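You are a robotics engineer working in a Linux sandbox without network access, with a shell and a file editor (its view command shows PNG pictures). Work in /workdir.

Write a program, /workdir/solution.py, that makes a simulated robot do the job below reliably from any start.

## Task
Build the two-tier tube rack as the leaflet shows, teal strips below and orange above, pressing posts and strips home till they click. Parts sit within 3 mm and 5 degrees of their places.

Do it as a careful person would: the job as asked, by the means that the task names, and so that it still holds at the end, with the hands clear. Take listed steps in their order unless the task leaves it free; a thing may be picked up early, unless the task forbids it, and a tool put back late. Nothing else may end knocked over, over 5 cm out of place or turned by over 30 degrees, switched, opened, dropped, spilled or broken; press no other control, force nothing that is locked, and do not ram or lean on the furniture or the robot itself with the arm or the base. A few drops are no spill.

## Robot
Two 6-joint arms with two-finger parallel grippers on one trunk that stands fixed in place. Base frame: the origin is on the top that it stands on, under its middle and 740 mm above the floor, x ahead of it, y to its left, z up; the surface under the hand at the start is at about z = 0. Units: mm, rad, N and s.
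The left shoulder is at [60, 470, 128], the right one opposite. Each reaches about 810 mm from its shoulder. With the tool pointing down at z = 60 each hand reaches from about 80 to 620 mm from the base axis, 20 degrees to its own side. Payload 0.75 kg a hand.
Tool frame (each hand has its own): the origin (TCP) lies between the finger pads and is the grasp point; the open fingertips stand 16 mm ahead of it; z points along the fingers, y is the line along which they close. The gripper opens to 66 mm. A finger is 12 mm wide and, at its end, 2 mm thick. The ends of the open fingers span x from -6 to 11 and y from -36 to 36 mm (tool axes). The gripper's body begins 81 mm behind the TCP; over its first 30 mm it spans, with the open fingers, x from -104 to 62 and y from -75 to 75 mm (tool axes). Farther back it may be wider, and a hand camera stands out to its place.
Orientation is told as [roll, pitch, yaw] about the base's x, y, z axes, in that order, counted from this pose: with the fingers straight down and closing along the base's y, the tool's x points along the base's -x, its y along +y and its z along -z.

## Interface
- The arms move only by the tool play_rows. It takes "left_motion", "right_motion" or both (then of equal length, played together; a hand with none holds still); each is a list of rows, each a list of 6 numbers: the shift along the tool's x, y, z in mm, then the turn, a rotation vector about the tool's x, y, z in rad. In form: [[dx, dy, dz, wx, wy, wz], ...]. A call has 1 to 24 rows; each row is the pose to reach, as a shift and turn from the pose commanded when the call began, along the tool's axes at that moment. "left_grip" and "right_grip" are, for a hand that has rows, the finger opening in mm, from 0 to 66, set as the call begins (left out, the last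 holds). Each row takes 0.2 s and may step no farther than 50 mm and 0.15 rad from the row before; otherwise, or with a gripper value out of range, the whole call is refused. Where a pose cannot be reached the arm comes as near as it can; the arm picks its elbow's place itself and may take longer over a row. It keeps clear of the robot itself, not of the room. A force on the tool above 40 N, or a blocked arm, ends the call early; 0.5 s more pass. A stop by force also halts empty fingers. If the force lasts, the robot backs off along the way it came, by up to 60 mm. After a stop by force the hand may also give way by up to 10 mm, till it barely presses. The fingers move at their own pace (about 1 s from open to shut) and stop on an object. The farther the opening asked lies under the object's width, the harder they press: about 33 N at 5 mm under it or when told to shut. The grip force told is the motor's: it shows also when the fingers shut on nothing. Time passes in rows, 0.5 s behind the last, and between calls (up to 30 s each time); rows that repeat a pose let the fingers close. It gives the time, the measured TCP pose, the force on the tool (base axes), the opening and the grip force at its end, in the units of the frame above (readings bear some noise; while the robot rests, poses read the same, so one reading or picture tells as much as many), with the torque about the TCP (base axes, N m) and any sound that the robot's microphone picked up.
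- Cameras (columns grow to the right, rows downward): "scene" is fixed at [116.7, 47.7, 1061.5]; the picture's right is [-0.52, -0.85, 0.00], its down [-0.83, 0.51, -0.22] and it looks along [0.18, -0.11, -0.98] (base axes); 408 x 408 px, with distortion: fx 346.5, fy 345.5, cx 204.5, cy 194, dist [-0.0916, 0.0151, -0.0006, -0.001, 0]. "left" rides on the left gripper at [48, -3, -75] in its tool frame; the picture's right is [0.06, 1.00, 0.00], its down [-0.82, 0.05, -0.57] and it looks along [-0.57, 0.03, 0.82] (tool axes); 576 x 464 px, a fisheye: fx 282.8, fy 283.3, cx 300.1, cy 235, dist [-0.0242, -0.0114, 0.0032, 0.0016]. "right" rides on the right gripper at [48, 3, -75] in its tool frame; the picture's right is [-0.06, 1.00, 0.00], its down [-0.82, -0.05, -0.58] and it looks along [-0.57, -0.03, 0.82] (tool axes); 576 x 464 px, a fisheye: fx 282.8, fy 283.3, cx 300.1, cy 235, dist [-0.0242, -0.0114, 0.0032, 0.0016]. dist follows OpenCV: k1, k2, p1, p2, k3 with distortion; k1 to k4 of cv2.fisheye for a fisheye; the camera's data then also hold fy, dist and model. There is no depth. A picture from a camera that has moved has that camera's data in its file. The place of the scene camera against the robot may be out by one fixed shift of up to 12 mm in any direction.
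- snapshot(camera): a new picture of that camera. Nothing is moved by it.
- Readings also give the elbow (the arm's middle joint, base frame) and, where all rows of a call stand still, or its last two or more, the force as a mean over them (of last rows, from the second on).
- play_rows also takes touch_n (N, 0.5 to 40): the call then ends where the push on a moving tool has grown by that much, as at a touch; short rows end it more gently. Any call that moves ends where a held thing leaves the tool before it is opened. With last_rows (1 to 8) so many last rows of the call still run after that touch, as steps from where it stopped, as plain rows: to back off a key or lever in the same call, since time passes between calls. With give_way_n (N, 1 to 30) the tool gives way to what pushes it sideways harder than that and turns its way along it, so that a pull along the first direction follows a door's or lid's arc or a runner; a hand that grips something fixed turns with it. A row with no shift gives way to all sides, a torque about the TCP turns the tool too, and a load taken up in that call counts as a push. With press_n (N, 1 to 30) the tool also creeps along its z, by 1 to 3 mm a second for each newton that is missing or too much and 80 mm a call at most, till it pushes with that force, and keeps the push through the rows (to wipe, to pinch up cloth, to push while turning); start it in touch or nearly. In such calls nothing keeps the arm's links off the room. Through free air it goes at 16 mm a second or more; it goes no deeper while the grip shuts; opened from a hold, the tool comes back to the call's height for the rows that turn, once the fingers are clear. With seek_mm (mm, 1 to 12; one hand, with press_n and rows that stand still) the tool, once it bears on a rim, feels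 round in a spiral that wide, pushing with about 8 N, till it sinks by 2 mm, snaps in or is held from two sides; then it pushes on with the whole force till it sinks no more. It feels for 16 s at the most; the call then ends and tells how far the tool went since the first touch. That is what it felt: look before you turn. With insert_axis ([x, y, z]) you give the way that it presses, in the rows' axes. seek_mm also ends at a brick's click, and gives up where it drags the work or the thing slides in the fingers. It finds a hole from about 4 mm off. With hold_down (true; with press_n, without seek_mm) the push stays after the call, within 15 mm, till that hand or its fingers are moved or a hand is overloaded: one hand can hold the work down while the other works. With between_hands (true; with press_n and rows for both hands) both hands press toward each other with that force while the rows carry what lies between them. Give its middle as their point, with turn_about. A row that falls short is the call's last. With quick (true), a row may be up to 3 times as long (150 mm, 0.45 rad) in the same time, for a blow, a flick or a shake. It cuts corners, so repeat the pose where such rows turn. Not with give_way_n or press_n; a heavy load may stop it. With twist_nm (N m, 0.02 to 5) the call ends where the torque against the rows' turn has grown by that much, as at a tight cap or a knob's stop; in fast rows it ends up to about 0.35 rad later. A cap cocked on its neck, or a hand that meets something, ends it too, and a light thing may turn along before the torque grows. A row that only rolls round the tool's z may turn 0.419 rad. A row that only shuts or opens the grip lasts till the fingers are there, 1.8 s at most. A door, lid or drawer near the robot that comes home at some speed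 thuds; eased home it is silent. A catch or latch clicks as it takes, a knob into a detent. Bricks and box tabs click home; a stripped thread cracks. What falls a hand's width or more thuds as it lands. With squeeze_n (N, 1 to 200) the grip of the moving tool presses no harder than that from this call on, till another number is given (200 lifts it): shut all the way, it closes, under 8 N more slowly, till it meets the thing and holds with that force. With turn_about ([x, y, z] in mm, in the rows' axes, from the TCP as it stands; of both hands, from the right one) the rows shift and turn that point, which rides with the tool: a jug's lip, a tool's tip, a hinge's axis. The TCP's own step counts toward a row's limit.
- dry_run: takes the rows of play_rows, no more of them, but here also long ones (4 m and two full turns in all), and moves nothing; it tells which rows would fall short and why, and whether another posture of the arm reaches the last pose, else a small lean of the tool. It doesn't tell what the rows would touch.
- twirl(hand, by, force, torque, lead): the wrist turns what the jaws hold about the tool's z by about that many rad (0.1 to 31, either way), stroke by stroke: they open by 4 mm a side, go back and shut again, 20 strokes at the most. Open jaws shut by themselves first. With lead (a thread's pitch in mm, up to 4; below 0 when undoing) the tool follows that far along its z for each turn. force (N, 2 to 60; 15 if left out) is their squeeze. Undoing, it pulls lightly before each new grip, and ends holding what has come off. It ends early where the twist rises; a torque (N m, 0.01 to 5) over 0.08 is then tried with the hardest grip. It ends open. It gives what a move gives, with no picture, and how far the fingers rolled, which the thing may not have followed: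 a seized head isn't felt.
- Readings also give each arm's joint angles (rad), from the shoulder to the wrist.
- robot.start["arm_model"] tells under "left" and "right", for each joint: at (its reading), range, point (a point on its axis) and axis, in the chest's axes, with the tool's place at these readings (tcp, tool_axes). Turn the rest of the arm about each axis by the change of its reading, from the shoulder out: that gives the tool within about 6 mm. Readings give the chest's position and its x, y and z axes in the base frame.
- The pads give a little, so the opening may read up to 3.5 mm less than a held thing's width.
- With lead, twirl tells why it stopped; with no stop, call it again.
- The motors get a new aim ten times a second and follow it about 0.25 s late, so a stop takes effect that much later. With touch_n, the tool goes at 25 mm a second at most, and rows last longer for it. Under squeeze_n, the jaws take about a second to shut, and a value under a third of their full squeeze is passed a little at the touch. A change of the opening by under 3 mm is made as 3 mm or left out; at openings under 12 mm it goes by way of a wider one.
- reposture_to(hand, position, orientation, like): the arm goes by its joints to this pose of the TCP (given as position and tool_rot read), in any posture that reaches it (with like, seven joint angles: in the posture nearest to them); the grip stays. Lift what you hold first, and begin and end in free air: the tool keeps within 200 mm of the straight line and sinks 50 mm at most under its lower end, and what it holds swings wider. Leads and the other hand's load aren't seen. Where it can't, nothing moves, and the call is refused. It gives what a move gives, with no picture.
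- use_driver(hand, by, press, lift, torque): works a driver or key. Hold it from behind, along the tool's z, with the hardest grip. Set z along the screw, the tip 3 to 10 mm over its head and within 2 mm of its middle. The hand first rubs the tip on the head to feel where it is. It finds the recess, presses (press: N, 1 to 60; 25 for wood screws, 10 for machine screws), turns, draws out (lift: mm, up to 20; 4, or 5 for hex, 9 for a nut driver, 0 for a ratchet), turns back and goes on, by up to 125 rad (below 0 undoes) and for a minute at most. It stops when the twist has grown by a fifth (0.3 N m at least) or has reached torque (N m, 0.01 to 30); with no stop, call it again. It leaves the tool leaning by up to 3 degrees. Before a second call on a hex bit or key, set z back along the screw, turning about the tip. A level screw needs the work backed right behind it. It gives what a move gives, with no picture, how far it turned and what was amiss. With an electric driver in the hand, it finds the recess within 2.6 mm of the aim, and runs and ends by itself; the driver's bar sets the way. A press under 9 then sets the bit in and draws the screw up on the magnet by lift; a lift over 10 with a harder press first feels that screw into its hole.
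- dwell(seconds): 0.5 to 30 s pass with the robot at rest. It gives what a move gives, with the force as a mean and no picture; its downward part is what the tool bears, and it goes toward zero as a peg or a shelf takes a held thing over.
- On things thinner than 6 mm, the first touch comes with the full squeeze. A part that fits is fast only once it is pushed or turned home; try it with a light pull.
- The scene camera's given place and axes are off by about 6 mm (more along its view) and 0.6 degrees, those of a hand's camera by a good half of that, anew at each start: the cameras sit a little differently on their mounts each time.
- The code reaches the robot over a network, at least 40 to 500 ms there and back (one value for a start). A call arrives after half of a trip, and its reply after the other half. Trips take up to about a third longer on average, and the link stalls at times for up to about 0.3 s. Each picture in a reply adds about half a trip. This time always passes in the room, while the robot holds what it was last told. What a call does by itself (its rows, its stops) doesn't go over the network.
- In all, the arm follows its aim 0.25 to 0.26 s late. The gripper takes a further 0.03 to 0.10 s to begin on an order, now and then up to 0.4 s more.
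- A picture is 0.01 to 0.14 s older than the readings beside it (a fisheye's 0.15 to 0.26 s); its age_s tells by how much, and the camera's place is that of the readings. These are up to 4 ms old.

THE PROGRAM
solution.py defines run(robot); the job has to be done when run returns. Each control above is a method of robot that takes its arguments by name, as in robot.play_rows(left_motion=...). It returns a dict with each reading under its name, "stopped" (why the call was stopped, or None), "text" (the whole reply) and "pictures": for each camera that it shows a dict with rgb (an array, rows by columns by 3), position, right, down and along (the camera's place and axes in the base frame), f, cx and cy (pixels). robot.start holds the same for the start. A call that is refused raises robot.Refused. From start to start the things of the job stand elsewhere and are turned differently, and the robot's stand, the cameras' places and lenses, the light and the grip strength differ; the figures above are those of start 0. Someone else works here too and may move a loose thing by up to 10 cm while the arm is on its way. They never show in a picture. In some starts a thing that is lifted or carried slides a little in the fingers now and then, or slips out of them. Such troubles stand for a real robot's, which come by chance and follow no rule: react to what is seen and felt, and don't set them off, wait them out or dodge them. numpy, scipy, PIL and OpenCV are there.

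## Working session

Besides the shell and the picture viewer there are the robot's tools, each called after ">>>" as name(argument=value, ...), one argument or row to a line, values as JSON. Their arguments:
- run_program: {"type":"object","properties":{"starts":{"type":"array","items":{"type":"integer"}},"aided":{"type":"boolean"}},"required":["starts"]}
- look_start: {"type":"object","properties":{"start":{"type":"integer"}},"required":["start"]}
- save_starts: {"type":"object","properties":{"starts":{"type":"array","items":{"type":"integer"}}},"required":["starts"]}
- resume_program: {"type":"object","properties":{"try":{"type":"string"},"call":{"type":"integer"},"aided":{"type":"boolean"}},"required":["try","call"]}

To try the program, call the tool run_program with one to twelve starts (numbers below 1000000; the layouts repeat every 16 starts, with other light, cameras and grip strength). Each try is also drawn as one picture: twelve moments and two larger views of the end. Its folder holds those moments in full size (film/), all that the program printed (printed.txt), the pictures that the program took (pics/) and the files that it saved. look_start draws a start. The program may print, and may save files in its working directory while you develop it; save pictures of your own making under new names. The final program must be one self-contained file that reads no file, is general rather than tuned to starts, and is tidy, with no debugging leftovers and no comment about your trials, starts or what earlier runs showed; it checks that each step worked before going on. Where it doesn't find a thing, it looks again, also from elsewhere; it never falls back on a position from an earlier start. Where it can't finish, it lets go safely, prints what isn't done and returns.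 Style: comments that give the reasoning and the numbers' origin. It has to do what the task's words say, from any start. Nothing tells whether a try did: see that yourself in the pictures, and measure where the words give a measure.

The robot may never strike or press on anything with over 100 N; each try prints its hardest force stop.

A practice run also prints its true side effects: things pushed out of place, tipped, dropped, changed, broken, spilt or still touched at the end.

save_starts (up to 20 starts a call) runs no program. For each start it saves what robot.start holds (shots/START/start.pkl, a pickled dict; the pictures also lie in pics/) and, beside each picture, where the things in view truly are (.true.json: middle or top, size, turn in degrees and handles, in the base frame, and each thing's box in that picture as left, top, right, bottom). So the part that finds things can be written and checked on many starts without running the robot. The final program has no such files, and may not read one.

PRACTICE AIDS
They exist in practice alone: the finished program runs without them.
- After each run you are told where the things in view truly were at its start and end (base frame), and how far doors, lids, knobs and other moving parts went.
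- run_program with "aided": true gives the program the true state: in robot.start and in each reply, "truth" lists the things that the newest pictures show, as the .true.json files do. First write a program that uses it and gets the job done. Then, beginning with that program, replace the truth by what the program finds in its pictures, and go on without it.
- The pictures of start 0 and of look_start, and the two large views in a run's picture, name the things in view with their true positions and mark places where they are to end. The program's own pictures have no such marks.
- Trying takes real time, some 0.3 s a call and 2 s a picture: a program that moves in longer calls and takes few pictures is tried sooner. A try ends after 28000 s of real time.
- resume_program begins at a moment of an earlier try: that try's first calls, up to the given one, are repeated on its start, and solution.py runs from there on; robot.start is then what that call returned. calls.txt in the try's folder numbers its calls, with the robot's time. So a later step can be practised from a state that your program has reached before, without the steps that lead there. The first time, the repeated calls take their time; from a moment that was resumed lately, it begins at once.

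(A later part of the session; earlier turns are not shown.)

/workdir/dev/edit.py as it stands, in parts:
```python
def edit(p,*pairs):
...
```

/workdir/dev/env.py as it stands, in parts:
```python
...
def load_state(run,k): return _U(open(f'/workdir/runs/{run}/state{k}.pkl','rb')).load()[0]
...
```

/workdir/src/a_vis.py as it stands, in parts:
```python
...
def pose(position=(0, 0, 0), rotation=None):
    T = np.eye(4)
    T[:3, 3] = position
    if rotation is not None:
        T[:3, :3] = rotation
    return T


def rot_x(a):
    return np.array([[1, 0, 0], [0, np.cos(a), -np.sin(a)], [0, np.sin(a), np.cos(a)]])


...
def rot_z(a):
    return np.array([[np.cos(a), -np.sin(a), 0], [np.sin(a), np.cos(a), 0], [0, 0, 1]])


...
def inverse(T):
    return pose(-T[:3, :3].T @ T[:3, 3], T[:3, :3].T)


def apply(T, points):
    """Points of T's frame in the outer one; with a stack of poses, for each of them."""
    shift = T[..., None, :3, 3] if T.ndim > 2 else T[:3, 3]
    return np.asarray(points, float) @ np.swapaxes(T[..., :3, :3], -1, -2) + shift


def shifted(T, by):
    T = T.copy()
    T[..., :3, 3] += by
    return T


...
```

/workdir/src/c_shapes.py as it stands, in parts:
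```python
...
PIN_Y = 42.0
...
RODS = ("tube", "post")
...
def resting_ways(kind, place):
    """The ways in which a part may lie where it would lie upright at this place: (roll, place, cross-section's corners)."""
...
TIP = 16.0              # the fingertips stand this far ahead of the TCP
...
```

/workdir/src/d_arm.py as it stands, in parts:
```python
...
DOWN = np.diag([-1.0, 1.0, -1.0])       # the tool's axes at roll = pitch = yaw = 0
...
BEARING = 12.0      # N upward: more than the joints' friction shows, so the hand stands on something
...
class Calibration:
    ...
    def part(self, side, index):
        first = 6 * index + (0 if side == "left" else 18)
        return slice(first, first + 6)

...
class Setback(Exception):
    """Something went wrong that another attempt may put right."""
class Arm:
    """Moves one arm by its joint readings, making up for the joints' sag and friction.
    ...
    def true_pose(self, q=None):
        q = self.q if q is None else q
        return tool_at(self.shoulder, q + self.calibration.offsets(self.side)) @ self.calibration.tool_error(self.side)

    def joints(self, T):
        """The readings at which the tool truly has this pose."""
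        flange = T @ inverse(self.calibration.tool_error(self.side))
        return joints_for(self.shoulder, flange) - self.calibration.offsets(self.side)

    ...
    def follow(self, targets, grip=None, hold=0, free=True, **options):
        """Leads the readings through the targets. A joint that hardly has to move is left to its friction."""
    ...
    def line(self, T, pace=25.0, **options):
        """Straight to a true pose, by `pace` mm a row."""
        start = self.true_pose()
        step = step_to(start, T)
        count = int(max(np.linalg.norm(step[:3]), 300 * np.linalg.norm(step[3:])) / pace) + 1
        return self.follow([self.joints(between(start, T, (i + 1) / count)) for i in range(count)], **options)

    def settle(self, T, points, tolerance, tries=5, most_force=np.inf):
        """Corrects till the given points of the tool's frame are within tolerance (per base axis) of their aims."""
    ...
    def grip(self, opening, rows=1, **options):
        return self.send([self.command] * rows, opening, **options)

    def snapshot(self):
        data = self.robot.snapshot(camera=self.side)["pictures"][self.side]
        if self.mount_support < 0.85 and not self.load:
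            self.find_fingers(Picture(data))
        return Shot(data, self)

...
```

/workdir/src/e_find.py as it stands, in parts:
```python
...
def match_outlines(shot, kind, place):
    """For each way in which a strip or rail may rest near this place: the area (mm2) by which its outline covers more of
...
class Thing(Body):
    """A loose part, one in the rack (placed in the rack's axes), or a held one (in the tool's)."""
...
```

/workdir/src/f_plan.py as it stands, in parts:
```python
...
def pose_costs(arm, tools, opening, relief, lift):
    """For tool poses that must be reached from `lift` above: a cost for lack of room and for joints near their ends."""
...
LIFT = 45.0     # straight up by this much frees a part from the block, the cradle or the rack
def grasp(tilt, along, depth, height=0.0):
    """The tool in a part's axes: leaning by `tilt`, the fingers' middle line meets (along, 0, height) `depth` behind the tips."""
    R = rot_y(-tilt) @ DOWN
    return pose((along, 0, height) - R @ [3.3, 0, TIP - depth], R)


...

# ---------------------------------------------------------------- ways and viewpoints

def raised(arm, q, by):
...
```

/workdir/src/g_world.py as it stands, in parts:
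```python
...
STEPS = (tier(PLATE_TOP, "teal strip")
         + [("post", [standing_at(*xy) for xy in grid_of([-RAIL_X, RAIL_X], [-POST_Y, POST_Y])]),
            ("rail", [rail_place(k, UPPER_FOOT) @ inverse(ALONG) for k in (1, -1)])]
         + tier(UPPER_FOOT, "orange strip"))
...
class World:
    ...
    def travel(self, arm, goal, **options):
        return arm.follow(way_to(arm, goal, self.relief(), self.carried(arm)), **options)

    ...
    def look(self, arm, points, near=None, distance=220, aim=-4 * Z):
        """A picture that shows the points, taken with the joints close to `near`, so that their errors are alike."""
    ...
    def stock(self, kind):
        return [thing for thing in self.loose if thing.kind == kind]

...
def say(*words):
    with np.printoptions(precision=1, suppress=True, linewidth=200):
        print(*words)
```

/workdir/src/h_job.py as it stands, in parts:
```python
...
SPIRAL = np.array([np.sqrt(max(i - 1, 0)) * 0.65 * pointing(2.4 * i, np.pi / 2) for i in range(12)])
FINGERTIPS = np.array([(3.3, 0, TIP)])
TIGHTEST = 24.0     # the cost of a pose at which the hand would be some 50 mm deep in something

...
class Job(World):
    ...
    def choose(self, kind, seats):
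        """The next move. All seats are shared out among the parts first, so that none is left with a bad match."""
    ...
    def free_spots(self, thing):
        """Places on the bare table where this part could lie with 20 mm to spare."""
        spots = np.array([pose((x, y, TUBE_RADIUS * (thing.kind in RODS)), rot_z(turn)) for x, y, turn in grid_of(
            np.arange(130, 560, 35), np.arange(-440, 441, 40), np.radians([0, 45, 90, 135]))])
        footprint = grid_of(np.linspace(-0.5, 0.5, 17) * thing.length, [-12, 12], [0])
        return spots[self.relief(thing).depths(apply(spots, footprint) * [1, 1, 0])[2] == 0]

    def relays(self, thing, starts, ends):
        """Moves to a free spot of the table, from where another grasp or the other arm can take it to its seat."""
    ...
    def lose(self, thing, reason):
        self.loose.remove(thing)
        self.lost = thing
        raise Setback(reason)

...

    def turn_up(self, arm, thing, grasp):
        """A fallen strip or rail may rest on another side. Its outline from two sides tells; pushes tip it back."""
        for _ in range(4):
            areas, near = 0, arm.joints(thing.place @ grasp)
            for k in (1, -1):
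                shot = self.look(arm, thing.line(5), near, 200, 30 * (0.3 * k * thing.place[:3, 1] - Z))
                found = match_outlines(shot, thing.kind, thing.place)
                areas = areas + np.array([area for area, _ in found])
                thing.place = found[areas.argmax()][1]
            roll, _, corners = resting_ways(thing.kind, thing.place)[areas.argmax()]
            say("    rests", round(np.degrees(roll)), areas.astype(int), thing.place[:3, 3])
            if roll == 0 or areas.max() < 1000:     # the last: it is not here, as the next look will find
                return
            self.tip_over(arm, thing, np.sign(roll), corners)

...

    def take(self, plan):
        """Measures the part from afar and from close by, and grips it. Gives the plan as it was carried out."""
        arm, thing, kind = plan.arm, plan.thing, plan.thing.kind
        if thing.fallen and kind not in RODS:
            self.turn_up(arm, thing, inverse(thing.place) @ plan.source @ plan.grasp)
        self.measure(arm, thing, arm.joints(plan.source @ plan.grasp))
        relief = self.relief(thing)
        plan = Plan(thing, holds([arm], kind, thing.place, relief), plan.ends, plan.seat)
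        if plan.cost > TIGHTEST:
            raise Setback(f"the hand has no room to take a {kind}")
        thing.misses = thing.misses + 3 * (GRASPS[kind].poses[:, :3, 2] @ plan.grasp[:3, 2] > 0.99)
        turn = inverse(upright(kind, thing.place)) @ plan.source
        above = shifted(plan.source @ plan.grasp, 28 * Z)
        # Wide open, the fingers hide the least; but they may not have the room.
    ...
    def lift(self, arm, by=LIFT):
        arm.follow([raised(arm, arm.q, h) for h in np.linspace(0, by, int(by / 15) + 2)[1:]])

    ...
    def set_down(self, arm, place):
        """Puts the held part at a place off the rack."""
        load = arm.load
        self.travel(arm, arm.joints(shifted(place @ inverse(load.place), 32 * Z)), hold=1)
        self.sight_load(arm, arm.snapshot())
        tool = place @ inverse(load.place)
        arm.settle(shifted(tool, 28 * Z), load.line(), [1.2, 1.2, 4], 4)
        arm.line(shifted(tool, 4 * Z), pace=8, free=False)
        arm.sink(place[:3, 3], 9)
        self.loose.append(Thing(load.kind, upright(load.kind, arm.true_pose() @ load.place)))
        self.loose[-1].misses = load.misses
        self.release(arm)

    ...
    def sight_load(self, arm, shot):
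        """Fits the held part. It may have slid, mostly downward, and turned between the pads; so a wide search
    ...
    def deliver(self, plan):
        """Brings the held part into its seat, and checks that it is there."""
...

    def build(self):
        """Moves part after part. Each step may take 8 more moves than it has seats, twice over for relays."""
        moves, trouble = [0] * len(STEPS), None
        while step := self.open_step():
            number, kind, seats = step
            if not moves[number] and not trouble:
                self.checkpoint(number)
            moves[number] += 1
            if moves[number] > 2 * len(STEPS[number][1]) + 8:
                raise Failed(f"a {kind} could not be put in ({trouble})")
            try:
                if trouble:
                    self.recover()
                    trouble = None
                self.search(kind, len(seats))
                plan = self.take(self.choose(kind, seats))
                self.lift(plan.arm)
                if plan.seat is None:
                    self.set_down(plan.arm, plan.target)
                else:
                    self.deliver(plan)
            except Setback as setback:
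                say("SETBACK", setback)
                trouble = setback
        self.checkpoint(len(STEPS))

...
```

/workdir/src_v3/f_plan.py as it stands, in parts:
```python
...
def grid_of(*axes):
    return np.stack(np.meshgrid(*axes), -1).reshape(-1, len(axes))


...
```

```bash
cd /workdir; cat src/c_shapes.py; cat dev/trace.py; cat dev/edit.py; cat dev/sum.sh
```

```text
# ---------------------------------------------------------------- the kit
# Sizes in mm, measured in close pictures of the parts. The rack's axes: x along the tubes, y along
# the rails, z up from the table under its middle.

PLATE_TOP = 6.0
RAIL_X = 105.0          # the rails' middle lines
RAIL_TOP = 24.5         # above a rail's foot
POCKET_FLOOR = 11.6
POCKET_PITCH = 28.0
POST_Y = 87.0
PIN_Y = 42.0
POST_FOOT = 6.0         # a post's lower end, in its socket and in the wooden block alike
UPPER_FOOT = 118.0      # an upper rail's foot
TUBE_LENGTH, POST_LENGTH, TUBE_RADIUS = 220.0, 130.0, 6.0


def plate_shape():
    s, a, b, r, z = Shape(WHITE), 122.0, 104.0, 12.7, PLATE_TOP
    s.box((-a, r - b, 0), (a, b - r, z))
    s.box((r - a, -b, 0), (a - r, b, z))
    for k in (1, -1):
        s.line((k * a, r - b, z), (k * a, b - r, z), -k * X, -3 * Z, 30)
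        s.line((r - a, k * b, z), (a - r, k * b, z), -k * Y, -3 * Z, 40)
    for i, (u, v) in enumerate([(1, 1), (-1, 1), (-1, -1), (1, -1)]):
        s.arc((u * (a - r), v * (b - r), z), r, (-1, 0), (0, -3), 4, span=(i * np.pi / 2, (i + 1) * np.pi / 2))
    return s


def rail_shape(upper):
    """A rail with its back wall towards +x. An upper one stands on its bosses, whose sockets face down."""
    s, side, wall, end, top, floor = Shape(BLACK), 9.93, 5.93, 75.6, RAIL_TOP, POCKET_FLOOR
    foot, boss_top = (1.5, 24.6) if upper else (0.0, 20.0)
    s.box((-side, -end, foot), (side, end, floor))
    s.box((wall, -end, foot), (side, end, top))
    ys = np.r_[-end, np.add.outer(np.arange(-2, 3) * POCKET_PITCH, [-6.57, 6.57]).ravel(), end]
    for a, b in ys.reshape(-1, 2):
        s.box((-side, a, foot), (side, b, top))
        s.line((-side, a + 1, top), (-side, b - 1, top), X, -Z, 3)
    for a, b in ys[1:-1].reshape(-1, 2):
        s.line((-side, a + 1, floor), (-side, b - 1, floor), X, -Z, 3)
        s.line((wall, a + 1, top), (wall, b - 1, top), X, -Z, 3, RECESS)
        for y, k in ((a, -1), (b, 1)):
            s.line((1 - side, y, top), (wall - 1, y, top), k * Y, -Z, 3, RECESS)
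            s.line((-side, y, floor + 1), (-side, y, top - 1), k * Y, X, 2, RECESS)
    s.line((side, -end, top), (side, end, top), -X, -Z, 26)
    for k in (1, -1):
        s.line((k * side, -end, foot), (k * side, end, foot), Z, -k * X, 26)
        s.line((-side, k * end, top), (side, k * end, top), -k * Y, -Z, 5)
        for x in (side, -side):
            s.line((x, k * end, 3), (x, k * end, top - 2), -k * Y, -np.sign(x) * X, 3)
        s.cylinder(0, k * POST_Y, 10.05, 0, boss_top, 5)
        s.arc((0, k * POST_Y, boss_top), 10.05, (-1, 0), (0, -1), 18)
        s.arc((0, k * POST_Y, 0), 10.05, (0, 1), (-1, 0), 18)
        if not upper:
            s.arc((0, k * POST_Y, boss_top), 7.4, (1, 0), (0, -1), 10, RECESS)
        s.cylinder(0, k * PIN_Y, 2.6, top - 1, 32.0, 2)
    return s


def strip_shape(hue):
    """A strip along y, with the rib that serves as its handle."""
    s = Shape(hue)
    for a, b, low, top, n in ((9.95, 72.0, 1.5, 8.1, 26), (5.6, 27.8, 7.0, 13.7, 10)):
        s.box((-a, -b, low), (a, b, top))
        for k in (1, -1):
            s.line((k * a, -b, top), (k * a, b, top), -k * X, -Z, n, CREASE)
            s.line((1 - a, k * b, top), (a - 1, k * b, top), -k * Y, -Z, int(a * 0.8), CREASE)
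    for k in (1, -1):
        s.line((k * 9.95, -72, 1.5), (k * 9.95, 72, 1.5), 6.6 * Z, -k * X, 13)
        s.line((-9, k * 72, 1.5), (9, k * 72, 1.5), 6.6 * Z, -k * Y, 4)
        s.arc((0, k * PIN_Y, 8.1), 3.0, (1, 0), (0, -1), 10, RECESS)
    return s


def rod_shape(length, top_only=False):
    """A tube or post along z, about its middle."""
    s = Shape(STEEL)
    s.cylinder(0, 0, TUBE_RADIUS, -length / 2, length / 2, 0 if top_only else int(length / 5))
    for k in (1,) if top_only else (1, -1):
        s.arc((0, 0, k * length / 2), TUBE_RADIUS, (0, -k), (-1, 0), 16)
        s.arc((0, 0, k * length / 2), 5.35, (1, 0), (0, -k), 16, RECESS)
    return s


def sleeve_shape(length):
    """A rod in the rack, a little too thick: it also blots out the rack's edges right beside it."""
    s = Shape(STEEL)
    s.cylinder(0, 0, TUBE_RADIUS + 1.5, -length / 2 - 1.5, length / 2 + 1.5)
    return s


PLATE, LOWER_RAIL, UPPER_RAIL = plate_shape(), rail_shape(False), rail_shape(True)
STRIPS = {hue: strip_shape(hue) for hue in HUE}
TUBE, POST = rod_shape(TUBE_LENGTH), rod_shape(POST_LENGTH)


def rail_place(side, height):
    """A rail on the rack's side +1 or -1, its pockets facing inward."""
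    return pose((side * RAIL_X, 0, height), rot_z(0 if side > 0 else np.pi))


def standing_at(x, y):
    """The place of an upright post."""
    return pose((x, y, POST_FOOT + POST_LENGTH / 2), rot_y(-np.pi / 2))


BASE = [(PLATE, pose())] + [(LOWER_RAIL, rail_place(side, PLATE_TOP)) for side in (1, -1)]

# A loose part's own axes: x along it, z up from its underside (a rod's: from its middle line); a rail's
# back wall is on the -y side.
ALONG = pose(rotation=rot_z(-np.pi / 2))
PIECES = {"tube": [(TUBE, pose(rotation=rot_y(np.pi / 2)))], "post": [(POST, pose(rotation=rot_y(np.pi / 2)))],
          "teal strip": [(STRIPS[TEAL], ALONG)], "orange strip": [(STRIPS[ORANGE], ALONG)],
          "rail": [(UPPER_RAIL, ALONG)]}
LENGTH = {"tube": TUBE_LENGTH, "post": POST_LENGTH, "teal strip": 144.0, "orange strip": 144.0, "rail": 194.0}
RODS = ("tube", "post")
FACINGS = {kind: (0, np.pi) if kind == "rail" else (0,) for kind in PIECES}     # a rail's pockets may face either way
SLEEVES = {kind: [(sleeve_shape(LENGTH[kind]), pose(rotation=rot_y(np.pi / 2)))] for kind in RODS}
# Seen from above, a standing post mirrors the ground around it all the way up; only its top shows well.
STANDING_POST = [(rod_shape(POST_LENGTH, top_only=True), pose(rotation=rot_y(np.pi / 2)))]

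# After a fall, a strip or a rail may rest on another side of its cross-section: (half width, height) of its
# corners, and the rolls about its length at which its middle of mass is over a side.
SECTIONS = {"strip": ([(9.95, 0), (9.95, 8.1), (5.6, 13.7)], (0, 90, -90, 128, -128)),
            "rail": ([(9.95, 0), (9.95, RAIL_TOP)], (0, 90, -90))}


def resting_ways(kind, place):
    """The ways in which a part may lie where it would lie upright at this place: (roll, place, cross-section's corners)."""
    if kind in RODS:
        return [(0, place, None)]
    half, rolls = SECTIONS[kind.split()[-1]]
    ways = []
    for roll in np.radians(rolls):
        corners = np.array([(0, k * y, z) for y, z in half for k in (1, -1)]) @ rot_x(roll).T
        shift = -np.array([0, (corners[:, 1].min() + corners[:, 1].max()) / 2, corners[:, 2].min()])
        for turn in FACINGS[kind]:
            ways.append((roll, place @ pose(shift, rot_x(roll) @ rot_z(turn)), corners + shift))
    return ways


# ---------------------------------------------------------------- the fingers
# Tool axes, with y counted from the fingertip's inner edge; triangulated from pictures at several openings.

TIP = 16.0              # the fingertips stand this far ahead of the TCP
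FINGER_OUTLINE = np.array([(8.3, 0, TIP), (8.3, 1.7, TIP), (19.2, 25.8, -38.5), (28, 27, -47), (31, 29, -58),
                           (20, 70, -70), (-45, 60, -85), (-45, 12, -85), (-27.1, 7.1, -54), (-1.6, 0, TIP)])
KNUCKLE_OUTLINE = np.array([(20, 7, -39), (28.5, 7, -48), (28.5, 27, -48), (20, 27, -60), (20, 9, -60)])


def finger_shape(k):
    s, outline = Shape(FINGER), FINGER_OUTLINE * [1, k, 1]
    s.line(outline[0] - 0.5 * X, outline[-1] + 0.5 * X, k * Y, k * Y, 6)
    s.line(outline[-1], 0.15 * outline[-1] + 0.85 * outline[-2], k * Y, k * Y, 24)
    s.line(outline[1], 0.3 * outline[1] + 0.7 * outline[2], -X, -X, 16)
    return s


def fingers(opening):
    return [(finger_shape(k), pose((0, k * opening / 2, 0))) for k in (1, -1)]


def finger_mask(picture, mount, opening):
    """The pixels that the fingers hide, with a margin of 3."""
    mask = np.zeros((picture.height, picture.width), np.uint8)
    for k in (1, -1):
        for outline in (FINGER_OUTLINE, KNUCKLE_OUTLINE):
            corners = (outline + [0, opening / 2, 0]) * [1, k, 1]
            points = np.linspace(corners, np.roll(corners, -1, 0), 8, endpoint=False, axis=1).reshape(-1, 3)
            cv2.fillPoly(mask, [np.rint(picture.pixels(apply(inverse(mount), points))).astype(np.int32)], 1)
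    return cv2.dilate(mask, cv2.getStructuringElement(cv2.MORPH_ELLIPSE, (7, 7)))


# ---- development only: record all calls, keep checkpoints, draw the fits
import pickle as _pickle, os as _os, time as _time
class _Recorder:
    def __init__(s,robot):
        s._r=robot; s._f=open('log.pkl','wb'); s.Refused=robot.Refused; s.start=robot.start; s.n=0; s._save('start',{},robot.start)
    def _save(s,name,kw,r):
        r=dict(r)
        if r.get('pictures'): r['pictures']={k:dict(v,rgb=cv2.imencode('.png',np.asarray(v['rgb']))[1]) for k,v in r['pictures'].items()}
        _pickle.dump((name,kw,r),s._f); s._f.flush()
    def __getattr__(s,name):
        def call(**kw):
            r=getattr(s._r,name)(**kw); s.n+=1; s._save(name,kw,r)
            if r.get('stopped') or 'out of reach' in r.get('text',''): say('  #STOP',r.get('stopped'),[l for l in r['text'].split('\n') if 'reach' in l or 'stop' in l])
            return r
        return call
_dbg=open('debug.txt','w',buffering=1)
_rec=None
def say(*words):
    with np.printoptions(precision=1, suppress=True, linewidth=250, legacy='1.25'):
        print(_rec.n,*words,file=_dbg)
class _P(_pickle.Pickler):
    def persistent_id(s,o):
        if o is _rec: return 'robot'
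        if isinstance(o,type) and globals().get(o.__name__) is o: return o.__name__
class _U(_pickle.Unpickler):
    def persistent_load(s,n): return _rec if n=='robot' else globals()[n]
def _checkpoint(job,number):
    say('checkpoint',number,'cpu',round(_time.process_time()))
    with open(f'state{number}.pkl','wb') as f: _P(f,2).dump((job,_rec.n))
    if number==_LAST: raise StopIteration
Job.checkpoint=_checkpoint
_align=align
def align(picture,camera,camera_cov,bodies,mask=None,searches=2):
    cam,cov=_align(picture,camera,camera_cov,bodies,mask,searches)
    if _rec.n>58 and searches==3:
        im=cv2.resize(np.clip(picture.rgb/255,0,1)**0.75*255,None,fx=1.5,fy=1.5,interpolation=cv2.INTER_CUBIC).clip(0,255).astype('uint8')
        e=visible_edges(picture,cam,bodies,mask)
        if len(e['uv']):
            w,o=edge_peaks(edge_strength(picture,e,5)); t,tr=nearest_peaks(w,o,np.zeros(len(w)),1.0)
            for u,a,q in zip(e['uv'],e['across'],tr):
                c=(u+0.5)*1.5-0.5; d=a[::-1]*[1,-1]*1.5
                cv2.line(im,tuple(((c-d)*16).astype(int).tolist()),tuple(((c+d)*16).astype(int).tolist()),(0,255,0) if q>0.25 else (255,0,0),1,cv2.LINE_AA,4)
        _k=[0]
        while _os.path.exists(f'fit{_rec.n:04d}_{_k[0]}.jpg'): _k[0]+=1
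        cv2.imwrite(f'fit{_rec.n:04d}_{_k[0]}.jpg',im[...,::-1],[cv2.IMWRITE_JPEG_QUALITY,88])
    return cam,cov
_run=run
def run(robot):
    global _rec
    cv2.setNumThreads(1)
    _rec=_Recorder(robot)
    try:
        if _RESUME and not robot.start.get('clock')==0:
            job,_rec.n=_U(open(f'/workdir/runs/{_RESUME[0]}/state{_RESUME[1]}.pkl','rb')).load()
            job.build(); job.withdraw()
        else: _run(_rec)
    except StopIteration: pass
    except Failed as e: say('FAILED',e)
    except Exception:
        import traceback; say('CRASH',traceback.format_exc()); raise
    import resource; say('end cpu',round(_time.process_time()),'MB',resource.getrusage(resource.RUSAGE_SELF).ru_maxrss//1000)
def edit(p,*pairs):
    p='/workdir/src/'+p; s=open(p).read()
    for a,b in pairs:
        key=a[0] if isinstance(a,tuple) else a
        if s.count(key)!=1: print('!!! NOT APPLIED',p,repr(key[:70]),s.count(key)); continue
        if isinstance(a,tuple):
            i=s.index(a[0]); j=s.index(a[1],i) if a[1] else len(s); s=s[:i]+b+s[j:]
        else: s=s.replace(a,b)
    open(p,'w').write(s)
# dev/sum.sh RUNNUMBER : setbacks of each try
for d in /workdir/runs/$1_start*; do echo "== ${d##*_start} $(tail -1 $d/printed.txt | cut -c1-120)"; grep -E "SETBACK|#STOP|FAILED|CRASH|relay True|clearing|SLID|end cpu" $d/debug.txt | grep -v "SETBACK stopped" | sed 's/load SLID.*/SLID/' | cut -c1-100 | awk '{k=$2" "$3" "$4" "$5" "$6" "$7" "$8; if(k==p){n++; next} if(n)print "   (+"n")"; n=0; p=k; print}' | head -${2:-14}; done
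```

```bash
cd /workdir; cp -r src src_v6; cat > /tmp/e.py <<'EOF'
exec(open('/workdir/dev/edit.py').read())
edit('h_job.py',
(("    def turn_up(self, arm, thing, grasp):","    def take(self, plan):"),
'''    def turn_up(self, plan):
        """A fallen strip or rail may rest on another side, which its outline from two sides tells. Then it is turned
        over its lower edge, or first carried off as it lies to where there is room for that."""
        arm, thing, areas = plan.arm, plan.thing, 0
        for k in (1, -1):
            shot = self.look(arm, thing.line(5), arm.joints(plan.source @ plan.grasp), 200, 30 * (0.3 * k * thing.place[:3, 1] - Z))
            found = match_outlines(shot, thing.kind, thing.place)
            areas = areas + np.array([area for area, _ in found])
            thing.place = found[areas.argmax()][1]
        roll, _, corners = resting_ways(thing.kind, thing.place)[areas.argmax()]
        say("    rests", round(np.degrees(roll)), areas.astype(int), thing.place[:3, 3])
        if areas.max() < 1000:
            self.lose(thing, f"a {thing.kind} is no longer where it was")
        thing.fallen = roll != 0
        if not thing.fallen:
            return
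        tipping, relief = Tipping(thing.kind, np.sign(roll), corners), self.relief(thing)
        cost, tools = tipping.best(arm, thing.place, relief)
        say("    tipping", round(cost, 1))
        if cost > 6:
            opening = 2 * corners[:, 1].max() + 14
            spots = self.rng.permutation(self.free_spots(thing))[:80]
            spots = np.r_[spots, spots @ pose(rotation=rot_z(np.pi))]
            costs = np.array([pose_costs(arm, place @ ACROSS, opening, relief, LIFT) for place in (thing.place, *spots)])
            costs = costs[0] + costs[1:] + np.array([[tipping.best(arm, spot, relief)[0]] for spot in spots]).reshape(-1, 1)
            say("    carrying", round(costs.min(initial=np.inf), 1))
            if costs.min(initial=np.inf) < min(cost, TIGHTEST):
                spot, way = np.unravel_index(costs.argmin(), costs.shape)
                return self.carry_off(arm, thing, thing.place @ ACROSS[way], opening, spots[spot])
        if cost > TIGHTEST:
            raise Setback(f"there is no room to turn a {thing.kind} upright")
        self.tip_over(arm, thing, tipping, tools)

    def reach_down(self, arm, tools, opening):
        over = shifted(tools[0], 22 * Z)
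        self.travel(arm, arm.joints(over), hold=2, grip=opening)
        arm.settle(over, FINGERTIPS, [2, 2, 4], 3)
        for tool in tools:
            arm.line(tool, pace=8, hold=1, free=False)
            arm.settle(tool, FINGERTIPS, [2, 2, 1.5], 3, BEARING)

    def tip_over(self, arm, thing, tipping, tools):
        self.reach_down(arm, tools[:1 + tipping.pinched], tipping.opening)
        if tipping.pinched:
            arm.grip(0, 4)
        say("    pinched", arm.opening, apply(inverse(thing.place), apply(arm.true_pose(), FINGERTIPS[0])))
        arm.follow(arm.joints(tools[1:]), hold=1, free=False)
        say("    tipped", apply(inverse(thing.place), apply(arm.true_pose(), FINGERTIPS[0])), arm.force)
        arm.grip(tipping.opening, 2)
        self.lift(arm)
        thing.place = thing.place @ pose(tipping.landing)

    def carry_off(self, arm, thing, tool, opening, spot):
        self.reach_down(arm, [tool], opening)
        arm.grip(0, 4)
        self.loose.remove(thing)
        arm.load = Thing(thing.kind, inverse(arm.true_pose()) @ thing.place, held=True)
        arm.load.source, arm.load.fallen = thing.place, True
        self.lift(arm)
        self.set_down(arm, spot)

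'''),
('''        if thing.fallen and kind not in RODS:
            self.turn_up(arm, thing, inverse(thing.place) @ plan.source @ plan.grasp)
''',''),
('''        self.sight_load(arm, arm.snapshot())
        tool = place @''','''        if not load.fallen:
            self.sight_load(arm, arm.snapshot())
        tool = place @'''),
("        self.loose[-1].misses = load.misses\n","        self.loose[-1].misses, self.loose[-1].fallen = load.misses, load.fallen\n"),
('''                plan = self.take(self.choose(kind, seats))
                self.lift(plan.arm)
                if plan.seat is None:
                    self.set_down(plan.arm, plan.target)
                else:
                    self.deliver(plan)
''','''                self.carry_out(self.choose(kind, seats))
'''),
('''    def build(self):
        """Moves part after part. Each step may take 8 more moves than it has seats, twice over for relays."""
''','''    def carry_out(self, plan):
        if plan.thing.fallen and plan.thing.kind not in RODS:
            return self.turn_up(plan)
        plan = self.take(plan)
        self.lift(plan.arm)
        if plan.seat is None:
            self.set_down(plan.arm, plan.target)
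        else:
            self.deliver(plan)

    def build(self):
        """Moves part after part. A step may take two moves for each seat, as with relays, and 16 more for setbacks."""
'''),
("2 * len(STEPS[number][1]) + 8:","2 * len(STEPS[number][1]) + 16:"),
("FINGERTIPS = np.array([(3.3, 0, TIP)])\n",""),
)
edit('c_shapes.py',("FINGER_OUTLINE = np.array([(8.3","FINGERTIPS = np.array([(3.3, 0, TIP)])      # midway between them\nFINGER_OUTLINE = np.array([(8.3"))
edit('f_plan.py',
('''# ---------------------------------------------------------------- ways and viewpoints
''','''# Grasps across a strip or rail that rests on any side.
ACROSS = np.array([pose(rotation=rot_z(turn)) @ grasp(tilt, along, 0, 4 + 5 * abs(np.sin(tilt)))
                   for along, tilt, turn in grid_of([0, 22, -22], [0, 0.3, -0.3, 0.6, -0.6], [0, np.pi])])


class Tipping:
    """The ways to turn a part over its lower edge on the side k. A strip is pushed there by its upper side, with the fingers
    shut and leaning back, for they flare. A rail would only slide: it is pinched by a pin, and the hand turns with it."""

    def __init__(self, kind, k, corners):
        self.pinched, side = kind == "rail", corners[:, 1].max()
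        pivot = k * (k * corners[corners[:, 2] < 0.5, 1]).max() * Y
        if self.pinched:
            touches, self.opening, sweep = [(x, -k * (side + 3.5), 4.5) for x in (PIN_Y, -PIN_Y)], 28, 1.2
            hands = [rot_x(k * lean) @ rot_z(turn) @ DOWN for lean in (0.5, 0.35, 0.65) for turn in (np.pi / 2, -np.pi / 2)]
        else:
            height = corners[:, 2].max() - 4.5
            touches, self.opening, sweep = [(0, -k * side, height)], 0, np.arctan2(side + k * pivot[1], height) + 0.45
            hands = [rot_x(k * lean) @ rot_z(turn) @ DOWN for lean in (0.4, 0.2, 0) for turn in (0, np.pi)]
        steps = [(-8 * k * Y, np.eye(3))] + [(2.5 * self.pinched * angle * Z, rot_x(-k * angle)) for angle in np.linspace(0, sweep, 8)]
        self.ways = np.array([[pose(pivot + shift + turn @ (touch - pivot), turn @ R if self.pinched else R) @ pose(-FINGERTIPS[0])
                               for shift, turn in steps] for R in hands for touch in touches])
        self.landing = pivot + (10 if self.pinched else 7) * k * Y

    def best(self, arm, place, relief):
        """The cost and the tool's poses of the best way, with the part at this place; the first ones are preferred."""
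        costs = pose_costs(arm, place @ self.ways.reshape(-1, 4, 4), self.opening, relief, 20).reshape(len(self.ways), -1).max(1)
        way = (costs + np.linspace(0, 1, len(costs))).argmin()
        return costs[way], place @ self.ways[way]


# ---------------------------------------------------------------- ways and viewpoints
'''))
EOF
python3 /tmp/e.py
cat > dev/x_slip.py <<'EOF'


# ---- development only: lets go of a carried part at a random moment, to practise the recovery
_xr = np.random.default_rng(7)
_P_DROP = {"tube": 0.22, "post": 0.3, "rail": 0.55, "teal strip": 0.4, "orange strip": 0.4}
_armed = {}
_take = Job.take
def take(self, plan):
    global _xr
    plan = _take(self, plan)
    _armed.clear()
    _xr = np.random.default_rng(int(abs(plan.source[0, 3]) * 1000))
    if _xr.random() < _P_DROP[plan.thing.kind]:
        _armed[plan.arm.side] = _xr.choice([0, 1, 2], p=[0.25, 0.55, 0.2])
    return plan
Job.take = take
_send = Arm.send
def send(self, commands, grip=None, **options):
    if self.load and self.side in _armed:
        _armed[self.side] -= 1
        if _armed[self.side] < 0:
            del _armed[self.side]
            k = _xr.integers(min(2, len(commands)), len(commands) + 1)
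            _send(self, commands[:k])
            load, self.load = self.load, None
            T = self.true_pose() @ load.place
            say("DROP", load.kind, T[:3, 3].round(), "rack", apply(inverse(self.calibration.rack), T[:3, 3]).round())
            _send(self, [self.command] * 2, min(self.opening + 14, 66))
            _send(self, [self.command] * 4, 0)
            self.load = load
            raise Setback("the part has slipped out of the fingers")
    return _send(self, commands, grip, **options)
Arm.send = send
EOF
sed -i 's/grep -E "SETBACK|/grep -E "DROP|SETBACK|/' dev/sum.sh
python3 dev/build.py dev/x_slip.py && cat dev/env.py && cat > /tmp/t.py <<'EOF'
exec(open('/workdir/dev/env.py').read())
job,n=load_state('022_start48',3)
import time
for thing in job.stock('rail'):
    for roll,_,corners in resting_ways('rail',thing.place)[2::2]:
        t0=time.time()
        for arm in job.arms:
            tipping, relief = Tipping(thing.kind, np.sign(roll), corners), job.relief(thing)
            opening = 2 * corners[:, 1].max() + 14
            spots = job.rng.permutation(job.free_spots(thing))[:80]
            spots = np.r_[spots, spots @ pose(rotation=rot_z(np.pi))]
            costs = np.array([pose_costs(arm, place @ ACROSS, opening, relief, LIFT) for place in (thing.place, *spots)])
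            costs = costs[0] + costs[1:] + np.array([[tipping.best(arm, spot, relief)[0]] for spot in spots]).reshape(-1, 1)
            print(thing.place[:3,3].round(),arm.side,round(roll,1),tipping.best(arm,thing.place,relief)[0],len(spots),costs.min(),round(time.time()-t0,1))
EOF
python3 /tmp/t.py
```

```text
import glob,pickle,sys,json,time
for _f in sorted(glob.glob('/workdir/src/*.py')): exec(compile(open(_f).read(),_f,'exec'))
np.set_printoptions(precision=2,suppress=True,linewidth=170)
exec(open('/workdir/dev/drawing.py').read())
def load_log(run):
    L=[]
    with open(run+'/log.pkl','rb') as f:
        while True:
            try: L.append(pickle.load(f))
            except Exception: break
    return L
def unpack(p):
    p=dict(p); p['rgb']=cv2.imdecode(p['rgb'],1); return p
class _U(pickle.Unpickler):
    def persistent_load(s,n): return None if n=='robot' else globals()[n]
def load_state(run,k): return _U(open(f'/workdir/runs/{run}/state{k}.pkl','rb')).load()[0]
from PIL import ImageTraceback (most recent call last):
  File "/tmp/t.py", line 2, in <module>
    job,n=load_state('022_start48',3)
    ^^^^^
TypeError: cannot unpack non-iterable Job object
```

```bash
cd /workdir; sed -i 's/job,n=load/job=load/' /tmp/t.py; python3 /tmp/t.py
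```

```text
[436. 226.   0.] left 1.6 9.97410215136707 160 0.0 0.4
[436. 226.   0.] right 1.6 inf 160 inf 0.7
[436. 226.   0.] left -1.6 0.0 160 0.0 0.3
[436. 226.   0.] right -1.6 inf 160 inf 0.7
[ 440. -257.    0.] left 1.6 inf 160 inf 0.3
[ 440. -257.    0.] right 1.6 13.090658129024742 160 1.0 0.7
[ 440. -257.    0.] left -1.6 inf 160 inf 0.3
[ 440. -257.    0.] right -1.6 0.0001353977451647578 160 1.0 0.7
```

>>> run_program(
  starts=[80,81,82,83,84,85],
  aided=true,
)

```text
start 80: the program ran to its end; ended at 1798 s after 1252 calls; force stops 0; side effects: none; picture: runs/024_start80/film.png
truly, at the start (base frame, mm): white rack base middle [405.0, -16.0, 20.0], turned 175.0 degrees; long bright tube middle [161.0, 139.0, 6.0], turned -90.0 degrees; long bright tube middle [580.0, 317.0, 20.0], turned 147.0 degrees; long bright tube middle [313.0, 252.0, 22.0], turned -89.0 degrees; long bright tube middle [344.0, 252.0, 22.0], turned -89.0 degrees; long bright tube middle [375.0, 253.0, 22.0], turned -89.0 degrees; long bright tube middle [254.0, -261.0, 22.0], turned -92.0 degrees; long bright tube middle [285.0, -262.0, 22.0], turned -92.0 degrees; long bright tube middle [316.0, -263.0, 22.0], turned -92.0 degrees; long bright tube middle [585.0, -353.0, 6.0], turned -84.0 degrees; long bright tube middle [151.0, -215.0, 6.0], turned -97.0 degrees; black side rail middle [431.0, 222.0, 17.0], turned 3.0 degrees; black side rail middle [430.0, -260.0, 17.0], turned 0.0 degrees; short bright post middle [256.0, -415.0, 71.0], turned 91.0 degrees; short bright post middle [302.0, -415.0, 71.0], turned 91.0 degrees; short bright post middle [347.0, -414.0, 71.0], turned 91.0 degrees
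truly, at the end (base frame, mm): white rack base middle [405.0, -22.0, 20.0], turned 176.0 degrees; long bright tube middle [409.0, 34.0, 24.0], turned -4.0 degrees; long bright tube middle [391.0, -4.0, 27.0], turned 174.0 degrees; long bright tube middle [159.0, -158.0, 6.0], turned 133.0 degrees; long bright tube middle [428.0, 7.0, 26.0], turned -3.0 degrees; long bright tube middle [403.0, -50.0, 24.0], turned 176.0 degrees; long bright tube middle [405.0, -21.0, 24.0], turned 176.0 degrees; long bright tube middle [537.0, -444.0, 6.0], turned -46.0 degrees; long bright tube middle [120.0, -199.0, 6.0], turned -46.0 degrees; long bright tube middle [381.0, -36.0, 28.0], turned -180.0 degrees; long bright tube middle [401.0, -77.0, 24.0], turned 176.0 degrees; black side rail middle [431.0, 222.0, 17.0], turned 3.0 degrees; black side rail middle [430.0, -260.0, 17.0], turned 0.0 degrees; short bright post middle [256.0, -415.0, 71.0], turned 91.0 degrees; short bright post middle [302.0, -415.0, 71.0], turned 91.0 degrees; short bright post middle [347.0, -414.0, 71.0], turned 91.0 degrees
Not done: a tube could not be put in (a tube does not go in). Not built in: 7 x tube, 4 x post, 2 x teal strip, 2 x orange strip, 2 x rail.

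start 81: the program ran to its end; ended at 1533 s after 746 calls; force stops 0; side effects: none; picture: runs/024_start81/film.png
truly, at the start (base frame, mm): white rack base middle [401.0, 17.0, 20.0], turned -92.0 degrees; long bright tube middle [247.0, 319.0, 22.0], turned -90.0 degrees; long bright tube middle [278.0, 319.0, 22.0], turned -90.0 degrees; long bright tube middle [149.0, 206.0, 6.0], turned 113.0 degrees; long bright tube middle [340.0, 319.0, 22.0], turned -90.0 degrees; long bright tube middle [371.0, 319.0, 22.0], turned -90.0 degrees; long bright tube middle [157.0, -16.0, 6.0], turned -40.0 degrees; long bright tube middle [185.0, -384.0, 6.0], turned -84.0 degrees; long bright tube middle [259.0, -240.0, 6.0], turned 94.0 degrees; long bright tube middle [380.0, -278.0, 22.0], turned -85.0 degrees; long bright tube middle [411.0, -275.0, 22.0], turned -85.0 degrees; black side rail middle [430.0, 286.0, 17.0], turned 3.0 degrees; black side rail middle [610.0, -270.0, 17.0], turned -89.0 degrees; short bright post middle [299.0, -493.0, 71.0], turned 115.0 degrees; short bright post middle [340.0, -474.0, 71.0], turned 115.0 degrees; short bright post middle [382.0, -454.0, 71.0], turned 115.0 degrees
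truly, at the end (base frame, mm): white rack base middle [401.0, 18.0, 20.0], turned -92.0 degrees; long bright tube middle [245.0, 319.0, 22.0], turned -90.0 degrees; long bright tube middle [373.0, 19.0, 24.0], turned 88.0 degrees; long bright tube middle [345.0, 20.0, 24.0], turned 88.0 degrees; long bright tube middle [338.0, 320.0, 22.0], turned -90.0 degrees; long bright tube middle [401.0, 19.0, 24.0], turned -92.0 degrees; long bright tube middle [429.0, 17.0, 24.0], turned 89.0 degrees; long bright tube middle [457.0, 18.0, 24.0], turned 88.0 degrees; long bright tube middle [259.0, -240.0, 6.0], turned 94.0 degrees; long bright tube middle [380.0, -278.0, 22.0], turned -85.0 degrees; long bright tube middle [411.0, -275.0, 22.0], turned -85.0 degrees; black side rail middle [430.0, 286.0, 17.0], turned 3.0 degrees; black side rail middle [610.0, -270.0, 17.0], turned -89.0 degrees; short bright post middle [485.0, -89.0, 71.0], turned -78.0 degrees; short bright post middle [311.0, -84.0, 71.0], turned 167.0 degrees; short bright post middle [343.0, -380.0, 6.0], turned 83.0 degrees
Not done: a post could not be put in (a post is no longer where it was). Not built in: 5 x tube, 1 x post, 2 x orange strip, 2 x rail.

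start 82: the program ran to its end; ended at 2102 s after 1165 calls; force stops 0; side effects: none; picture: runs/024_start82/film.png
truly, at the start (base frame, mm): white rack base middle [420.0, 5.0, 20.0], turned -93.0 degrees; long bright tube middle [229.0, 233.0, 22.0], turned -88.0 degrees; long bright tube middle [166.0, 128.0, 6.0], turned 93.0 degrees; long bright tube middle [318.0, 327.0, 21.0], turned -85.0 degrees; long bright tube middle [257.0, 306.0, 22.0], turned 92.0 degrees; long bright tube middle [513.0, 319.0, 6.0], turned 92.0 degrees; long bright tube middle [61.0, -233.0, 10.0], turned 164.0 degrees; long bright tube middle [193.0, -249.0, 22.0], turned -85.0 degrees; long bright tube middle [217.0, -7.0, 6.0], turned -90.0 degrees; long bright tube middle [255.0, -243.0, 22.0], turned -85.0 degrees; long bright tube middle [531.0, -268.0, 19.0], turned -94.0 degrees; black side rail middle [421.0, 264.0, 17.0], turned 6.0 degrees; black side rail middle [413.0, -251.0, 17.0], turned 10.0 degrees; short bright post middle [327.0, -415.0, 71.0], turned 52.0 degrees; short bright post middle [363.0, -444.0, 71.0], turned 52.0 degrees; short bright post middle [400.0, -472.0, 71.0], turned 52.0 degrees
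truly, at the end (base frame, mm): white rack base middle [419.0, 5.0, 20.0], turned -93.0 degrees; long bright tube middle [228.0, 233.0, 22.0], turned -88.0 degrees; long bright tube middle [166.0, 128.0, 6.0], turned 93.0 degrees; long bright tube middle [391.0, 5.0, 24.0], turned -93.0 degrees; long bright tube middle [256.0, 306.0, 22.0], turned 92.0 degrees; long bright tube middle [447.0, 2.0, 24.0], turned 88.0 degrees; long bright tube middle [363.0, 7.0, 24.0], turned -93.0 degrees; long bright tube middle [193.0, -249.0, 22.0], turned -85.0 degrees; long bright tube middle [476.0, 3.0, 24.0], turned -92.0 degrees; long bright tube middle [255.0, -243.0, 22.0], turned -85.0 degrees; long bright tube middle [420.0, 6.0, 24.0], turned 87.0 degrees; black side rail middle [415.0, 141.0, 41.0], turned -92.0 degrees; black side rail middle [415.0, -100.0, 135.0], turned 87.0 degrees; short bright post middle [511.0, 106.0, 71.0], turned -161.0 degrees; short bright post middle [337.0, 113.0, 71.0], turned -134.0 degrees; short bright post middle [502.0, -104.0, 71.0], turned -143.0 degrees
Not done: a rail could not be put in (a rail is no longer where it was). Not built in: 5 x tube, 2 x orange strip, 1 x rail.

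start 83: the program ran to its end; ended at 1372 s after 835 calls; force stops 0; side effects: none; picture: runs/024_start83/film.png
truly, at the start (base frame, mm): white rack base middle [386.0, 9.0, 20.0], turned -87.0 degrees; long bright tube middle [252.0, 294.0, 22.0], turned -85.0 degrees; long bright tube middle [543.0, 161.0, 11.0], turned 101.0 degrees; long bright tube middle [314.0, 299.0, 22.0], turned -85.0 degrees; long bright tube middle [181.0, 180.0, 6.0], turned -77.0 degrees; long bright tube middle [375.0, 305.0, 22.0], turned -85.0 degrees; long bright tube middle [263.0, -244.0, 22.0], turned -102.0 degrees; long bright tube middle [293.0, -251.0, 22.0], turned -102.0 degrees; long bright tube middle [324.0, -257.0, 22.0], turned -102.0 degrees; long bright tube middle [486.0, -378.0, 6.0], turned -93.0 degrees; long bright tube middle [287.0, -499.0, 6.0], turned 169.0 degrees; black side rail middle [444.0, 280.0, 17.0], turned 0.0 degrees; black side rail middle [167.0, -238.0, 17.0], turned -17.0 degrees; short bright post middle [289.0, -408.0, 71.0], turned 90.0 degrees; short bright post middle [335.0, -407.0, 71.0], turned 90.0 degrees; short bright post middle [381.0, -407.0, 71.0], turned 90.0 degrees
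truly, at the end (base frame, mm): white rack base middle [384.0, 13.0, 20.0], turned -86.0 degrees; long bright tube middle [357.0, 9.0, 24.0], turned 94.0 degrees; long bright tube middle [412.0, 16.0, 24.0], turned 94.0 degrees; long bright tube middle [441.0, 16.0, 136.0], turned -86.0 degrees; long bright tube middle [329.0, 7.0, 24.0], turned -86.0 degrees; long bright tube middle [440.0, 16.0, 24.0], turned 94.0 degrees; long bright tube middle [413.0, 14.0, 136.0], turned -86.0 degrees; long bright tube middle [385.0, 13.0, 136.0], turned -86.0 degrees; long bright tube middle [357.0, 11.0, 136.0], turned 94.0 degrees; long bright tube middle [384.0, 13.0, 24.0], turned 94.0 degrees; long bright tube middle [328.0, 9.0, 136.0], turned -86.0 degrees; black side rail middle [376.0, 117.0, 135.0], turned -86.0 degrees; black side rail middle [393.0, -92.0, 135.0], turned 94.0 degrees; short bright post middle [289.0, 110.0, 71.0], turned 138.0 degrees; short bright post middle [306.0, -99.0, 71.0], turned 157.0 degrees; short bright post middle [479.0, -85.0, 71.0], turned -41.0 degrees
The rack is built.

start 84: the program ran to its end; ended at 1256 s after 683 calls; force stops 0; side effects: none; picture: runs/024_start84/film.png
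truly, at the start (base frame, mm): white rack base middle [373.0, -13.0, 20.0], turned -87.0 degrees; long bright tube middle [126.0, 247.0, 6.0], turned 42.0 degrees; long bright tube middle [256.0, 292.0, 22.0], turned -110.0 degrees; long bright tube middle [285.0, 281.0, 22.0], turned -110.0 degrees; long bright tube middle [315.0, 271.0, 22.0], turned -110.0 degrees; long bright tube middle [526.0, 343.0, 14.0], turned 67.0 degrees; long bright tube middle [81.0, -200.0, 9.0], turned -43.0 degrees; long bright tube middle [166.0, -14.0, 6.0], turned 135.0 degrees; long bright tube middle [325.0, -519.0, 6.0], turned 7.0 degrees; long bright tube middle [262.0, -276.0, 22.0], turned -103.0 degrees; long bright tube middle [478.0, -288.0, 14.0], turned -180.0 degrees; black side rail middle [426.0, 308.0, 17.0], turned 2.0 degrees; black side rail middle [550.0, -463.0, 17.0], turned -146.0 degrees; short bright post middle [307.0, -426.0, 71.0], turned 85.0 degrees; short bright post middle [352.0, -430.0, 71.0], turned 85.0 degrees; short bright post middle [398.0, -434.0, 71.0], turned 85.0 degrees
truly, at the end (base frame, mm): white rack base middle [374.0, -14.0, 20.0], turned -87.0 degrees; long bright tube middle [318.0, -18.0, 24.0], turned 93.0 degrees; long bright tube middle [256.0, 292.0, 22.0], turned -110.0 degrees; long bright tube middle [285.0, 281.0, 22.0], turned -110.0 degrees; long bright tube middle [315.0, 271.0, 22.0], turned -110.0 degrees; long bright tube middle [374.0, -15.0, 24.0], turned -87.0 degrees; long bright tube middle [401.0, -12.0, 24.0], turned 93.0 degrees; long bright tube middle [346.0, -15.0, 24.0], turned 93.0 degrees; long bright tube middle [325.0, -519.0, 6.0], turned 7.0 degrees; long bright tube middle [262.0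, -276.0, 22.0], turned -103.0 degrees; long bright tube middle [429.0, -12.0, 24.0], turned 93.0 degrees; black side rail middle [426.0, 308.0, 17.0], turned 2.0 degrees; black side rail middle [550.0, -463.0, 17.0], turned -146.0 degrees; short bright post middle [576.0, -113.0, 6.0], turned -180.0 degrees; short bright post middle [466.0, -114.0, 71.0], turned 145.0 degrees; short bright post middle [281.0, 86.0, 71.0], turned 162.0 degrees
Not done: a post could not be put in (a post is no longer where it was). Not built in: 5 x tube, 1 x post, 2 x orange strip, 2 x rail.

start 85: the program ran to its end; ended at 1626 s after 907 calls; force stops 0; side effects: none; picture: runs/024_start85/film.png
truly, at the start (base frame, mm): white rack base middle [366.0, 17.0, 20.0], turned -89.0 degrees; long bright tube middle [211.0, 281.0, 6.0], turned 93.0 degrees; long bright tube middle [288.0, 276.0, 22.0], turned -94.0 degrees; long bright tube middle [319.0, 274.0, 22.0], turned -94.0 degrees; long bright tube middle [173.0, 287.0, 6.0], turned -94.0 degrees; long bright tube middle [523.0, 333.0, 18.0], turned 93.0 degrees; long bright tube middle [491.0, -295.0, 6.0], turned 85.0 degrees; long bright tube middle [284.0, -245.0, 22.0], turned -87.0 degrees; long bright tube middle [152.0, -101.0, 6.0], turned -116.0 degrees; long bright tube middle [221.0, -360.0, 6.0], turned -94.0 degrees; long bright tube middle [377.0, -240.0, 22.0], turned -87.0 degrees; black side rail middle [439.0, 262.0, 17.0], turned -3.0 degrees; black side rail middle [436.0, -263.0, 17.0], turned -2.0 degrees; short bright post middle [287.0, -413.0, 71.0], turned 79.0 degrees; short bright post middle [332.0, -422.0, 71.0], turned 79.0 degrees; short bright post middle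 [377.0, -431.0, 71.0], turned 79.0 degrees
truly, at the end (base frame, mm): white rack base middle [366.0, 17.0, 20.0], turned -89.0 degrees; long bright tube middle [211.0, 281.0, 6.0], turned 93.0 degrees; long bright tube middle [288.0, 276.0, 22.0], turned -94.0 degrees; long bright tube middle [319.0, 274.0, 22.0], turned -94.0 degrees; long bright tube middle [173.0, 287.0, 6.0], turned -94.0 degrees; long bright tube middle [366.0, 16.0, 24.0], turned 91.0 degrees; long bright tube middle [394.0, 18.0, 24.0], turned 91.0 degrees; long bright tube middle [338.0, 17.0, 24.0], turned -89.0 degrees; long bright tube middle [421.0, 19.0, 24.0], turned -89.0 degrees; long bright tube middle [310.0, 15.0, 24.0], turned 91.0 degrees; long bright tube middle [376.0, -240.0, 22.0], turned -87.0 degrees; black side rail middle [439.0, 262.0, 17.0], turned -3.0 degrees; black side rail middle [436.0, -263.0, 17.0], turned -2.0 degrees; short bright post middle [167.0, 0.0, 6.0], turned -90.0 degrees; short bright post middle [277.0, 120.0, 71.0], turned 66.0 degrees; short bright post middle [455.0, -86.0, 71.0], turned -100.0 degrees
Not done: a post could not be put in (the fingers did not get down beside the part). Not built in: 5 x tube, 2 x post, 2 x orange strip, 2 x rail.
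```

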